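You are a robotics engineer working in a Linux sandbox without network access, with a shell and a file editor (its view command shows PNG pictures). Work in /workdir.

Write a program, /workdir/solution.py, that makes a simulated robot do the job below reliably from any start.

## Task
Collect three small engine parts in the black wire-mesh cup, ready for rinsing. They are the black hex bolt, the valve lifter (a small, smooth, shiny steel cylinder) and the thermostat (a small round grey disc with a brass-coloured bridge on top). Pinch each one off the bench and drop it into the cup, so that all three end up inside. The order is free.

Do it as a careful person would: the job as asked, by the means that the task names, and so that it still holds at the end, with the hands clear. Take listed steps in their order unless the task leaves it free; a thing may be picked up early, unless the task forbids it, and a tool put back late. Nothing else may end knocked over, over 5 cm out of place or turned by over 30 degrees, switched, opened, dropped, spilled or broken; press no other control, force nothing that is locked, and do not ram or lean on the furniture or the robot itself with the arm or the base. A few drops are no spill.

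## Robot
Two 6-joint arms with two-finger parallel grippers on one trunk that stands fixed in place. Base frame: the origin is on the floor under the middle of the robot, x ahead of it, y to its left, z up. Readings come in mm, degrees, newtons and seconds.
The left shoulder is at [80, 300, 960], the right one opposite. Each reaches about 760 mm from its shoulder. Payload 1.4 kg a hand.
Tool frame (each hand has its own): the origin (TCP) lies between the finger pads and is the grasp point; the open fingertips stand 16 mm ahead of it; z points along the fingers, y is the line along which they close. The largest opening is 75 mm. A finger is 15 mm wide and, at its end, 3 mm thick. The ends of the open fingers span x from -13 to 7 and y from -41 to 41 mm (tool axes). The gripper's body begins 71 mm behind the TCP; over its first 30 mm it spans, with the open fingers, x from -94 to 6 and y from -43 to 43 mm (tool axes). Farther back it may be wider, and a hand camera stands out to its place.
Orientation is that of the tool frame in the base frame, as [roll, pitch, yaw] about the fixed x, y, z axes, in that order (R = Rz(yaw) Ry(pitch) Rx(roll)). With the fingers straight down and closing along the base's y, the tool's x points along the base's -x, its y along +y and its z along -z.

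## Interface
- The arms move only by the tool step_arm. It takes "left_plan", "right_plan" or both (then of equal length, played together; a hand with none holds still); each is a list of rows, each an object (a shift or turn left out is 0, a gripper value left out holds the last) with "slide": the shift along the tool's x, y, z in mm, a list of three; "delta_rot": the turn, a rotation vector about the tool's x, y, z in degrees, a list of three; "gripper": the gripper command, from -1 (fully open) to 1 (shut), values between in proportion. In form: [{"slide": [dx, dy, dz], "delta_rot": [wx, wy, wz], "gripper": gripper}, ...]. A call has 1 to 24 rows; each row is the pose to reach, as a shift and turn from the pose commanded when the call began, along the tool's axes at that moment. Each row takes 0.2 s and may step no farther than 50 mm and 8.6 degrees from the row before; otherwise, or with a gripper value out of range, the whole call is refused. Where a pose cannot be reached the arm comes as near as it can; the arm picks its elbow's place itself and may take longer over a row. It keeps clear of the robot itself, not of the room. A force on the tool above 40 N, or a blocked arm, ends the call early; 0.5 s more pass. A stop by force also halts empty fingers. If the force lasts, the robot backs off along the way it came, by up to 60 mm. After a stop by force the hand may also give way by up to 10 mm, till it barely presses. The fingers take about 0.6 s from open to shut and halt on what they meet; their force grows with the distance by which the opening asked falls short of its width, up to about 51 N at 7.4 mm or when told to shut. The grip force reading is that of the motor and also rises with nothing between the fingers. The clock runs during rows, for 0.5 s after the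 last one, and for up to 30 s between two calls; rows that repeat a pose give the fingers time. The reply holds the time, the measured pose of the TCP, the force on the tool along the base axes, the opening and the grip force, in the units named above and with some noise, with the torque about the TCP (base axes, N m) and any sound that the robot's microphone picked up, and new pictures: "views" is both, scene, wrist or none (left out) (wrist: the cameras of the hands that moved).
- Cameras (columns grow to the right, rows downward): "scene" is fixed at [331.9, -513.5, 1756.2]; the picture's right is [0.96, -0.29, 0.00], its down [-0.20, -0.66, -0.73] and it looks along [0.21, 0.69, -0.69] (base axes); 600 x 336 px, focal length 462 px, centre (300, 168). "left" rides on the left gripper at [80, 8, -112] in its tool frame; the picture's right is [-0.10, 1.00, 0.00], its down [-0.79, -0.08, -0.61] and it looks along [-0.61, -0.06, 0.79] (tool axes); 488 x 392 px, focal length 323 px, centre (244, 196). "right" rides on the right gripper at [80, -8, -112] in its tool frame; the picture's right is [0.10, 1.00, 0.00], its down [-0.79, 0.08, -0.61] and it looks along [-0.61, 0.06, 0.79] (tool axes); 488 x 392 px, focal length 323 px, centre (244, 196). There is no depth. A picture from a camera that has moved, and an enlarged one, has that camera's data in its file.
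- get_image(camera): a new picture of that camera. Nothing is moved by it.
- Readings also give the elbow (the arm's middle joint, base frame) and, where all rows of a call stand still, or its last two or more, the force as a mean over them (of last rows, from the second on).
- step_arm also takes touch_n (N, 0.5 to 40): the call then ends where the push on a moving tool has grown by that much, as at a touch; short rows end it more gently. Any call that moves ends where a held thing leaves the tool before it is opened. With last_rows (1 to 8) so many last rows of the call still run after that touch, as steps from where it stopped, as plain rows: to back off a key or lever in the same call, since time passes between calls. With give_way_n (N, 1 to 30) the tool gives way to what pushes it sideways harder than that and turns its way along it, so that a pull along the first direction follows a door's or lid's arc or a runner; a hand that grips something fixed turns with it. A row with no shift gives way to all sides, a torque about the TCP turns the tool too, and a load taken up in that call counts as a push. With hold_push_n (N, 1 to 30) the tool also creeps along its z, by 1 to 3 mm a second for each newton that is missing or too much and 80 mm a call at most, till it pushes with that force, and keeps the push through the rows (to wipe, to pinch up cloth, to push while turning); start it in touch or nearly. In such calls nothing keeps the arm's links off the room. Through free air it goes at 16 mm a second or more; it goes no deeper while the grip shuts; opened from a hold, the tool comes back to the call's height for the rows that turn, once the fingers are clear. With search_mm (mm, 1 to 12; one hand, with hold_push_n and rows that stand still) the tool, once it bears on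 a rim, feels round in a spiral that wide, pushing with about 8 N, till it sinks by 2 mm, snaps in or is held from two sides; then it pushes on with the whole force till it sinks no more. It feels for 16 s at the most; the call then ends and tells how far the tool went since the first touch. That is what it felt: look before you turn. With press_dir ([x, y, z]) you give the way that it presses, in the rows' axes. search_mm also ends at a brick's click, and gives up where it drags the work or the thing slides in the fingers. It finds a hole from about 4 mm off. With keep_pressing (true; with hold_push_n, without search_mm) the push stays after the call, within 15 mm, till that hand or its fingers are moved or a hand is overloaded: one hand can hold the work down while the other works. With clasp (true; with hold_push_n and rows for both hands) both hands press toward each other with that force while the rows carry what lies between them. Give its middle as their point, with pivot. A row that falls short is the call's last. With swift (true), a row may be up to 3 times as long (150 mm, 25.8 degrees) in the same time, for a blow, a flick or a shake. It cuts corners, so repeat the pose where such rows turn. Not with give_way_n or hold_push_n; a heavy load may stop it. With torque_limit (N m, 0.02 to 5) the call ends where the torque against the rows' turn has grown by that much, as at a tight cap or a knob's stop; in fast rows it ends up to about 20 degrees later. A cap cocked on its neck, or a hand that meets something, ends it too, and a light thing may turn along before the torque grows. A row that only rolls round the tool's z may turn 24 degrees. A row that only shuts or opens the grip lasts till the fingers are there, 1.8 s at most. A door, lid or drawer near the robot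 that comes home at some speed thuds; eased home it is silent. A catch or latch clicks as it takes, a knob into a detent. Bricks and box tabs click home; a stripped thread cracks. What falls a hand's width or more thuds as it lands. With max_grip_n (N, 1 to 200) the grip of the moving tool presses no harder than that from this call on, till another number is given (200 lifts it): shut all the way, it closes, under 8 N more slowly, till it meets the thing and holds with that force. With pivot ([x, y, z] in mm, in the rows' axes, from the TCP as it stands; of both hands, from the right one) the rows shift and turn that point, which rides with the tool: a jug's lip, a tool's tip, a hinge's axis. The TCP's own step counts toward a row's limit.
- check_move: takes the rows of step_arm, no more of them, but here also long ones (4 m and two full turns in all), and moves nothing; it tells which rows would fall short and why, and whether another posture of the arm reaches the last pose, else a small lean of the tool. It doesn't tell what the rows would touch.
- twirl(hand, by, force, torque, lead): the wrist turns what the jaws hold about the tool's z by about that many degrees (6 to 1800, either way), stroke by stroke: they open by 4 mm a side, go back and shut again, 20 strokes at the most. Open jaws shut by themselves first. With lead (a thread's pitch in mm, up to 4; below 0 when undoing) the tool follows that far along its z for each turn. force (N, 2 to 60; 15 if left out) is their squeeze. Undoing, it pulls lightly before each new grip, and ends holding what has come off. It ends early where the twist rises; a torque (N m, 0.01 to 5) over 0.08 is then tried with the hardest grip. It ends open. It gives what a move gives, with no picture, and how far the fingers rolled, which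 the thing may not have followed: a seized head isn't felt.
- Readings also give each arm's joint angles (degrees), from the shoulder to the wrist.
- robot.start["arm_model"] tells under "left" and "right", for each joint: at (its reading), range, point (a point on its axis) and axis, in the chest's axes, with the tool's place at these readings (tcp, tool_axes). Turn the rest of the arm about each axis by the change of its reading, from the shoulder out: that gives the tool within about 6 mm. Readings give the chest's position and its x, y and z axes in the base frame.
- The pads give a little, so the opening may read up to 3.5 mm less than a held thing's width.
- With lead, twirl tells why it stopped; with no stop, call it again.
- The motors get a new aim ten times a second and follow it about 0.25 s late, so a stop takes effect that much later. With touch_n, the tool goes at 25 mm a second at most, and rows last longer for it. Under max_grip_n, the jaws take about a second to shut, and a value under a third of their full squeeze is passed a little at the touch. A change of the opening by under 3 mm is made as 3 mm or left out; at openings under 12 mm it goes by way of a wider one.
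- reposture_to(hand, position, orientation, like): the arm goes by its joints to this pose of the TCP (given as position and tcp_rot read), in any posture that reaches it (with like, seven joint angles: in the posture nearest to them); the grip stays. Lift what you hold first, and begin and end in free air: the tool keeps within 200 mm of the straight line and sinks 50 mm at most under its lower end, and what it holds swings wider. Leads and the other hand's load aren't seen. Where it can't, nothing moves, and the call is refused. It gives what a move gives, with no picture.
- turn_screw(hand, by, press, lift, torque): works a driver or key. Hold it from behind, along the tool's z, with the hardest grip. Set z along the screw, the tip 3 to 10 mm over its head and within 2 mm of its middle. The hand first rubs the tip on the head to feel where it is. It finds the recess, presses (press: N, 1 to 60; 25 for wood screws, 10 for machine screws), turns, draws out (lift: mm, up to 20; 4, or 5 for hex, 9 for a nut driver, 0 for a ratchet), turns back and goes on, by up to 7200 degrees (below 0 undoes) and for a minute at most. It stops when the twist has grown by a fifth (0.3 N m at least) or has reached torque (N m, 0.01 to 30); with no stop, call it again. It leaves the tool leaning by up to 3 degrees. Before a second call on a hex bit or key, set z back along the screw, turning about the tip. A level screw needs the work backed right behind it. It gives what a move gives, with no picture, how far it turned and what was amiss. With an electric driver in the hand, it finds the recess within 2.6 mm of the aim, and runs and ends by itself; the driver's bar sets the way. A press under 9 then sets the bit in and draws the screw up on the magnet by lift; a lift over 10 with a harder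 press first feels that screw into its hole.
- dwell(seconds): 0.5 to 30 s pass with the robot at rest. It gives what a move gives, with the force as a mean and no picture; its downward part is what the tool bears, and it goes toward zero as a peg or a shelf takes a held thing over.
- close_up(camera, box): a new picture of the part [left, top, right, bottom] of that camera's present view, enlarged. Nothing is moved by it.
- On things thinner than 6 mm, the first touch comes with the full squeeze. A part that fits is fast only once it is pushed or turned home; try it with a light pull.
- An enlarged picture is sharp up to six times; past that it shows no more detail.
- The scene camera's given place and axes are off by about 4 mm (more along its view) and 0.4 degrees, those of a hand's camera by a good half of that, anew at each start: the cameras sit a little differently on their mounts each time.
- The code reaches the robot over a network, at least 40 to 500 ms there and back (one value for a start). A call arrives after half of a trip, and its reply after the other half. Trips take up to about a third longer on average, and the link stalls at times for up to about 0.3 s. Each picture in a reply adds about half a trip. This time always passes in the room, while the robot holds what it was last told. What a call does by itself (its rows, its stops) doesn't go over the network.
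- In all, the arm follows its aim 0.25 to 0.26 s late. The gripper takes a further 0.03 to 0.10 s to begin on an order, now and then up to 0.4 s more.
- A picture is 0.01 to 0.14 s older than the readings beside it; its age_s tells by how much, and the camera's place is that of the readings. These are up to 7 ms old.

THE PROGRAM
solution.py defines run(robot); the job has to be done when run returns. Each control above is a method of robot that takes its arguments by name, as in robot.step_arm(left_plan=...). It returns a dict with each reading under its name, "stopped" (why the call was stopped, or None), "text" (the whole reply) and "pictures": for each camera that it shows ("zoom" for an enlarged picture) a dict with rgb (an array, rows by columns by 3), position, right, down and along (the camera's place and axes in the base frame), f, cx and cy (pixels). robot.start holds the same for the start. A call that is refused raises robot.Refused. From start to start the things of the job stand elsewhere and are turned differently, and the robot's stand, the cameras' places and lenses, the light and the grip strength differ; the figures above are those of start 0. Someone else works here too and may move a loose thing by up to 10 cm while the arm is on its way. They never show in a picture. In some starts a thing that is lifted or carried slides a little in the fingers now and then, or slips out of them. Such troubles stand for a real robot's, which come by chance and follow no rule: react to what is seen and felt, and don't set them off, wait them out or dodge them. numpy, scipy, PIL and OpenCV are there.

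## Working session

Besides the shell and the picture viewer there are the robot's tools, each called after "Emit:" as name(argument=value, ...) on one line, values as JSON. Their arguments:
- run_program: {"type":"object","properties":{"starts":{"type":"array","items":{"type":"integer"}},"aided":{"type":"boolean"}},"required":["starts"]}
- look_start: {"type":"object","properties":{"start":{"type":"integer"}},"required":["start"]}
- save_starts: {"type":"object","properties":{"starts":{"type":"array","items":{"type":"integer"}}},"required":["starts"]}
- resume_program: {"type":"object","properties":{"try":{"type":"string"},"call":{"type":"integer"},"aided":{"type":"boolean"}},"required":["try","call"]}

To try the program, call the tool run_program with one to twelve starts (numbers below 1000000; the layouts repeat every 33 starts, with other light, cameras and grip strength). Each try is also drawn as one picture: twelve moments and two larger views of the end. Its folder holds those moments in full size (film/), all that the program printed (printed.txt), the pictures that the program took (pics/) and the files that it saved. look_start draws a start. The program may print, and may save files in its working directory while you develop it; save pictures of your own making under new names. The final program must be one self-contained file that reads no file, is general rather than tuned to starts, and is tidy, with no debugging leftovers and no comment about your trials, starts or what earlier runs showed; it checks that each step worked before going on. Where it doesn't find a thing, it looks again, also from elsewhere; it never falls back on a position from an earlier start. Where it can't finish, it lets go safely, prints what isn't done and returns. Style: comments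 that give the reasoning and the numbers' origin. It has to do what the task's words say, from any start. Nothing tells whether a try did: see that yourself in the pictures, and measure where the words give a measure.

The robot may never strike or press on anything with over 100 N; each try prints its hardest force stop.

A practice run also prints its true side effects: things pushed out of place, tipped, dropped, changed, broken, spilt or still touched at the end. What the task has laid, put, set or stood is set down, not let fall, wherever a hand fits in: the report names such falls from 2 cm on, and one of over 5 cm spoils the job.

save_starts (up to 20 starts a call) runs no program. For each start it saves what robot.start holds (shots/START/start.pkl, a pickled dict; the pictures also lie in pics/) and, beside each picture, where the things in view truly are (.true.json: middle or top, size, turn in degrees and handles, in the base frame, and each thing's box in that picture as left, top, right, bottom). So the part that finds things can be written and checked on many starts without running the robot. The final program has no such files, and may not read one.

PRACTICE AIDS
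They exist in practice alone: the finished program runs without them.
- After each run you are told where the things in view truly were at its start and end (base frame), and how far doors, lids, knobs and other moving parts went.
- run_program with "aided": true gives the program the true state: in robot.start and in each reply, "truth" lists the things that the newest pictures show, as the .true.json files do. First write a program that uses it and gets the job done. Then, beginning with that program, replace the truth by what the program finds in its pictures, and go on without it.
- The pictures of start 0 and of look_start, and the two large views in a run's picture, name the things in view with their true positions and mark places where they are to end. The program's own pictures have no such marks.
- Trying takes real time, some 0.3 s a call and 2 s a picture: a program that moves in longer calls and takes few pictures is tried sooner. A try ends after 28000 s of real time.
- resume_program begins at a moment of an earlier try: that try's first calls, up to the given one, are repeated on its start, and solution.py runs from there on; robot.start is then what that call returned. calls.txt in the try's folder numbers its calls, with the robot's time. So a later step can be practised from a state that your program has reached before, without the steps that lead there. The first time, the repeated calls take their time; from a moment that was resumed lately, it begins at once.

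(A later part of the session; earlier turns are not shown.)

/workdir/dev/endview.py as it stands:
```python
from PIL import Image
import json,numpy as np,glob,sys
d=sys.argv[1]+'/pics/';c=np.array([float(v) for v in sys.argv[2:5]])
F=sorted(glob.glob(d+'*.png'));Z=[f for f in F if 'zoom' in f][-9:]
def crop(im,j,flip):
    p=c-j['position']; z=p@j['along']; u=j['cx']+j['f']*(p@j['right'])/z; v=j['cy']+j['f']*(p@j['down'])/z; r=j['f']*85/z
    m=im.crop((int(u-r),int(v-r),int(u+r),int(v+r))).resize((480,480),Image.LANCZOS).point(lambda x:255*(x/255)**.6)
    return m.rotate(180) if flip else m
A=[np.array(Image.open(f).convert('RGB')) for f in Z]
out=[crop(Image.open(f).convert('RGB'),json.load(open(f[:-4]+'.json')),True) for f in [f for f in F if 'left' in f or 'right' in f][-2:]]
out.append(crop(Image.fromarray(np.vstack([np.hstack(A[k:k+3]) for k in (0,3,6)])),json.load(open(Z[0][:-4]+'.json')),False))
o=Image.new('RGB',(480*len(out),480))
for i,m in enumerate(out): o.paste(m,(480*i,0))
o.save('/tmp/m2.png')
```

Emit:
run_program(starts=[70016,70017,70018,70019,70020])

```text
start 70016: the program ran to its end; ended at 246 s after 147 calls; force stops 0; side effects: none; picture: runs/031_start70016/film.png
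truly, at the start (base frame, mm): hex bolt middle [517.0, -77.0, 919.0], turned -35.0 degrees; pen pot middle [771.0, 59.0, 958.0], turned 30.0 degrees; gummed valve lifter middle [539.0, 8.0, 933.0], turned -145.0 degrees; thermostat middle [549.0, -263.0, 919.0], turned -4.0 degrees; timing gear middle [542.0, 219.0, 921.0], turned -97.0 degrees; ball bearing middle [556.0, 426.0, 917.0], turned -95.0 degrees; twin-cam head middle [746.0, 414.0, 1004.0], turned -97.0 degrees; oil filter middle [567.0, 640.0, 959.0], turned -91.0 degrees
truly, at the end (base frame, mm): hex bolt middle [809.0, 57.0, 947.0], turned -79.0 degrees; pen pot middle [782.0, 56.0, 958.0], turned 32.0 degrees; gummed valve lifter middle [772.0, 42.0, 942.0], turned -144.0 degrees; thermostat middle [778.0, 64.0, 926.0], turned 122.0 degrees
Done: the three parts were dropped into the cup, and none lies around it.

start 70017: the program ran to its end; ended at 189 s after 114 calls; force stops 0; side effects: none; picture: runs/031_start70017/film.png
truly, at the start (base frame, mm): hex bolt middle [540.0, -38.0, 905.0], turned 104.0 degrees; pen pot middle [650.0, 121.0, 944.0], turned 110.0 degrees; gummed valve lifter middle [525.0, 83.0, 919.0], turned -67.0 degrees; thermostat middle [531.0, -265.0, 906.0], turned -66.0 degrees; timing gear middle [550.0, 243.0, 907.0], turned -94.0 degrees; ball bearing middle [554.0, 451.0, 904.0], turned -93.0 degrees; water pump middle [666.0, -155.0, 942.0], turned -91.0 degrees; twin-cam head middle [744.0, 448.0, 990.0], turned -94.0 degrees; oil filter middle [554.0, 664.0, 945.0], turned -88.0 degrees
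truly, at the end (base frame, mm): hex bolt middle [645.0, 128.0, 927.0], turned 168.0 degrees; pen pot middle [650.0, 121.0, 944.0], turned 111.0 degrees; gummed valve lifter middle [631.0, 116.0, 923.0], turned -146.0 degrees; thermostat middle [667.0, 130.0, 917.0], turned -15.0 degrees
Done: the three parts were dropped into the cup, and none lies around it.

start 70018: the program ran to its end; ended at 168 s after 117 calls; force stops 0; side effects: none; picture: runs/031_start70018/film.png
truly, at the start (base frame, mm): hex bolt middle [498.0, 114.0, 900.0], turned -125.0 degrees; pen pot middle [812.0, 233.0, 939.0], turned -89.0 degrees; gummed valve lifter middle [510.0, 247.0, 914.0], turned -4.0 degrees; thermostat middle [589.0, 105.0, 901.0], turned 86.0 degrees; timing gear middle [524.0, 389.0, 902.0], turned -88.0 degrees; twin-cam head middle [696.0, 613.0, 985.0], turned -88.0 degrees
truly, at the end (base frame, mm): hex bolt middle [818.0, 222.0, 927.0], turned 159.0 degrees; pen pot middle [825.0, 233.0, 939.0], turned -92.0 degrees; gummed valve lifter middle [823.0, 250.0, 930.0], turned 93.0 degrees; thermostat middle [834.0, 234.0, 905.0], turned -111.0 degrees
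Done: the three parts were dropped into the cup, and none lies around it.

start 70019: the program ran to its end; ended at 192 s after 115 calls; force stops 0; side effects: none; picture: runs/031_start70019/film.png
truly, at the start (base frame, mm): hex bolt middle [511.0, -64.0, 909.0], turned 72.0 degrees; pen pot middle [710.0, 85.0, 949.0], turned -177.0 degrees; gummed valve lifter middle [546.0, 52.0, 924.0], turned 18.0 degrees; thermostat middle [526.0, -231.0, 910.0], turned -43.0 degrees; ball bearing middle [492.0, 427.0, 908.0], turned -85.0 degrees; timing gear middle [515.0, 221.0, 912.0], turned -87.0 degrees; rocker arm middle [688.0, -403.0, 910.0], turned 7.0 degrees; water pump middle [690.0, -158.0, 946.0], turned -84.0 degrees; twin-cam head middle [682.0, 449.0, 995.0], turned -86.0 degrees
truly, at the end (base frame, mm): hex bolt middle [735.0, 81.0, 940.0], turned 30.0 degrees; pen pot middle [730.0, 91.0, 949.0], turned -179.0 degrees; gummed valve lifter middle [722.0, 97.0, 961.0], turned 41.0 degrees; thermostat middle [732.0, 100.0, 915.0], turned -67.0 degrees
Done: the three parts were dropped into the cup, and none lies around it.

start 70020: the program ran to its end; ended at 156 s after 114 calls; force stops 0; side effects: none; picture: runs/031_start70020/film.png
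truly, at the start (base frame, mm): hex bolt middle [483.0, -265.0, 905.0], turned 109.0 degrees; pen pot middle [785.0, -101.0, 944.0], turned -40.0 degrees; gummed valve lifter middle [586.0, -144.0, 919.0], turned 38.0 degrees; thermostat middle [566.0, -342.0, 906.0], turned 96.0 degrees; ball bearing middle [600.0, 261.0, 904.0], turned -98.0 degrees; oil filter middle [622.0, 474.0, 945.0], turned -94.0 degrees; timing gear middle [575.0, 55.0, 907.0], turned -100.0 degrees; twin-cam head middle [790.0, 239.0, 990.0], turned -100.0 degrees
truly, at the end (base frame, mm): hex bolt middle [792.0, -104.0, 932.0], turned -166.0 degrees; pen pot middle [805.0, -98.0, 944.0], turned -42.0 degrees; gummed valve lifter middle [815.0, -94.0, 968.0], turned 81.0 degrees; thermostat middle [813.0, -91.0, 917.0], turned -98.0 degrees
Done: the three parts were dropped into the cup, and none lies around it.
```

Emit:
run_program(starts=[70021,70022,70023,70024,70025])

```text
start 70021: the program ran to its end; ended at 207 s after 124 calls; force stops 0; side effects: none; picture: runs/032_start70021/film.png
truly, at the start (base frame, mm): hex bolt middle [486.0, 146.0, 903.0], turned 41.0 degrees; pen pot middle [763.0, 169.0, 942.0], turned 35.0 degrees; gummed valve lifter middle [569.0, 201.0, 917.0], turned -148.0 degrees; thermostat middle [571.0, -4.0, 903.0], turned 144.0 degrees; timing gear middle [510.0, 343.0, 905.0], turned -88.0 degrees; ball bearing middle [490.0, 549.0, 902.0], turned -86.0 degrees; rocker arm middle [723.0, -329.0, 903.0], turned 6.0 degrees; twin-cam head middle [680.0, 568.0, 988.0], turned -87.0 degrees; water pump middle [728.0, -83.0, 939.0], turned -85.0 degrees
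truly, at the end (base frame, mm): hex bolt middle [759.0, 158.0, 926.0], turned -20.0 degrees; pen pot middle [760.0, 165.0, 942.0], turned 36.0 degrees; gummed valve lifter middle [753.0, 171.0, 945.0], turned -90.0 degrees; thermostat middle [769.0, 169.0, 908.0], turned -47.0 degrees; oil filter middle [466.0, 761.0, 943.0], turned -81.0 degrees
Done: the three parts were dropped into the cup, and none lies around it.

start 70022: the program ran to its end; ended at 191 s after 116 calls; force stops 0; side effects: none; picture: runs/032_start70022/film.png
truly, at the start (base frame, mm): hex bolt middle [520.0, 47.0, 904.0], turned 166.0 degrees; pen pot middle [811.0, 148.0, 943.0], turned 22.0 degrees; gummed valve lifter middle [505.0, 192.0, 918.0], turned 87.0 degrees; thermostat middle [521.0, -73.0, 904.0], turned -79.0 degrees; timing gear middle [521.0, 321.0, 906.0], turned -89.0 degrees; ball bearing middle [505.0, 528.0, 902.0], turned -87.0 degrees; rocker arm middle [722.0, -374.0, 904.0], turned 5.0 degrees; water pump middle [732.0, -129.0, 940.0], turned -86.0 degrees; twin-cam head middle [695.0, 544.0, 989.0], turned -88.0 degrees
truly, at the end (base frame, mm): hex bolt middle [824.0, 147.0, 908.0], turned 133.0 degrees; pen pot middle [822.0, 144.0, 943.0], turned 16.0 degrees; gummed valve lifter middle [836.0, 158.0, 922.0], turned 152.0 degrees; thermostat middle [814.0, 140.0, 925.0], turned -88.0 degrees; ball bearing middle [505.0, 528.0, 902.0], turned -87.0 degrees
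Done: the three parts were dropped into the cup, and none lies around it.

start 70023: the program ran to its end; ended at 174 s after 114 calls; force stops 0; side effects: none; picture: runs/032_start70023/film.png
truly, at the start (base frame, mm): hex bolt middle [668.0, -60.0, 905.0], turned 67.0 degrees; pen pot middle [785.0, -51.0, 945.0], turned 115.0 degrees; gummed valve lifter middle [552.0, 91.0, 920.0], turned -82.0 degrees; thermostat middle [537.0, -140.0, 906.0], turned -163.0 degrees; timing gear middle [547.0, 186.0, 908.0], turned -97.0 degrees; rocker arm middle [718.0, -467.0, 906.0], turned -4.0 degrees; twin-cam head middle [752.0, 381.0, 991.0], turned -97.0 degrees; water pump middle [763.0, -225.0, 942.0], turned -94.0 degrees
truly, at the end (base frame, mm): hex bolt middle [795.0, -36.0, 928.0], turned -12.0 degrees; pen pot middle [794.0, -40.0, 945.0], turned 118.0 degrees; gummed valve lifter middle [783.0, -38.0, 941.0], turned -38.0 degrees; thermostat middle [794.0, -50.0, 910.0], turned -180.0 degrees
Done: the three parts were dropped into the cup, and none lies around it.

start 70024: the program ran to its end; ended at 177 s after 114 calls; force stops 0; side effects: none; picture: runs/032_start70024/film.png
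truly, at the start (base frame, mm): hex bolt middle [525.0, 98.0, 918.0], turned 157.0 degrees; pen pot middle [736.0, 88.0, 957.0], turned 45.0 degrees; gummed valve lifter middle [632.0, 214.0, 932.0], turned 140.0 degrees; thermostat middle [515.0, -113.0, 919.0], turned -132.0 degrees; timing gear middle [551.0, 242.0, 920.0], turned -98.0 degrees; ball bearing middle [567.0, 449.0, 917.0], turned -96.0 degrees; twin-cam head middle [757.0, 435.0, 1003.0], turned -97.0 degrees; rocker arm middle [689.0, -410.0, 919.0], turned -4.0 degrees
truly, at the end (base frame, mm): hex bolt middle [748.0, 82.0, 919.0], turned 116.0 degrees; pen pot middle [753.0, 84.0, 957.0], turned 44.0 degrees; gummed valve lifter middle [737.0, 89.0, 971.0], turned 108.0 degrees; thermostat middle [766.0, 89.0, 927.0], turned -87.0 degrees
Done: the three parts were dropped into the cup, and none lies around it.

start 70025: the program ran to its end; ended at 225 s after 141 calls; force stops 0; side effects: none; picture: runs/032_start70025/film.png
truly, at the start (base frame, mm): hex bolt middle [595.0, 91.0, 909.0], turned -98.0 degrees; pen pot middle [811.0, 176.0, 948.0], turned 71.0 degrees; gummed valve lifter middle [648.0, 151.0, 923.0], turned 110.0 degrees; thermostat middle [601.0, -157.0, 910.0], turned 164.0 degrees; timing gear middle [567.0, 307.0, 911.0], turned -87.0 degrees; rocker arm middle [773.0, -273.0, 910.0], turned 6.0 degrees; twin-cam head middle [735.0, 534.0, 994.0], turned -87.0 degrees
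truly, at the end (base frame, mm): hex bolt middle [809.0, 170.0, 937.0], turned -11.0 degrees; pen pot middle [809.0, 175.0, 948.0], turned 72.0 degrees; gummed valve lifter middle [804.0, 178.0, 951.0], turned 90.0 degrees; thermostat middle [812.0, 184.0, 914.0], turned -156.0 degrees
Done: the three parts were dropped into the cup, and none lies around it.
```

```bash
cd /workdir && python3 dev/endview.py runs/031_start70020 805 -98 955
```

```text
(no output)
```

View /tmp/m2.png

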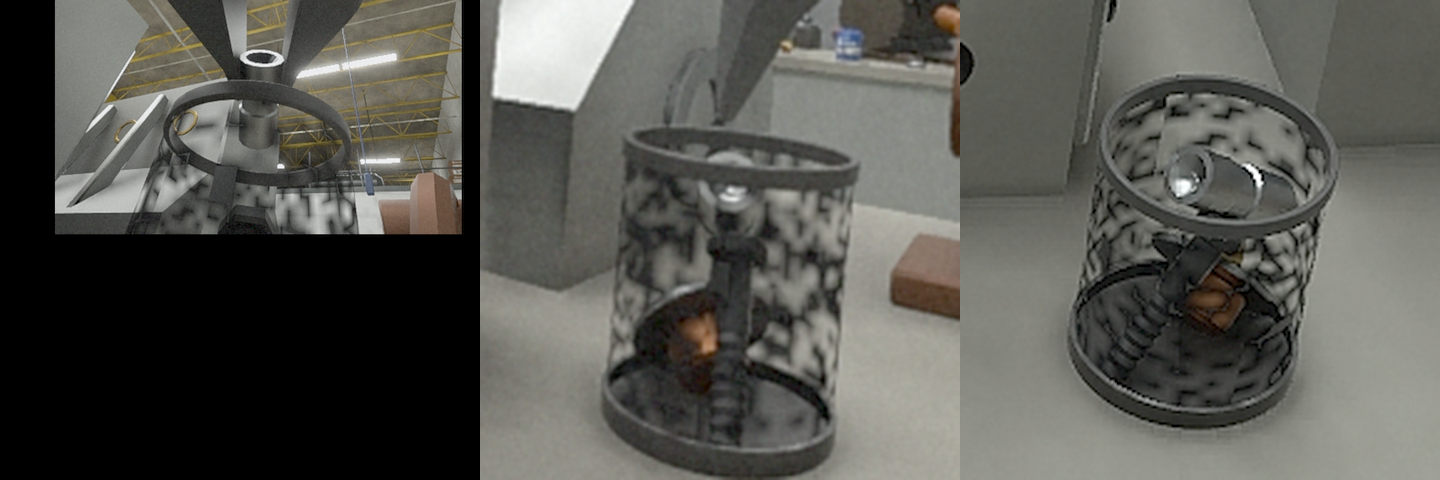

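```bash
cd /workdir && md5sum solution.py runs/02[7-9]*/solution.py runs/03*/solution.py | awk '{print $1}' | sort | uniq -c; grep -nE "open\(|pickle|truth|imwrite|\.save\(|^import|^from|print\(" solution.py; grep -niE "#.*(trial|start [0-9]|earlier run|debug|TODO)" solution.py; cat runs/02[7-9]*/printed.txt runs/03*/printed.txt | sort | uniq -c
```

```text
     34 2f02fe5616fed039d6ee52e641ca0353
17:import itertools
18:from collections import namedtuple
20:import cv2
21:import numpy as np
22:from scipy.optimize import least_squares
23:from scipy.spatial import ConvexHull
24:from scipy.spatial.transform import Rotation
654:    """A camera whose frame follows from some readings; the truth is `error` more than they say."""
1512:                print("Done: the three parts were dropped into the cup, and none lies around it.")
1515:            print("Setback:", trouble)
1523:            print(f"The {arm.name} arm is not clear:", trouble)
1524:    print("Not known to be in the cup:", ", ".join(name for name in PARTS if name not in job.dropped) or "none")
     33 Done: the three parts were dropped into the cup, and none lies around it.
      1 Setback: the cup is not where it was
```

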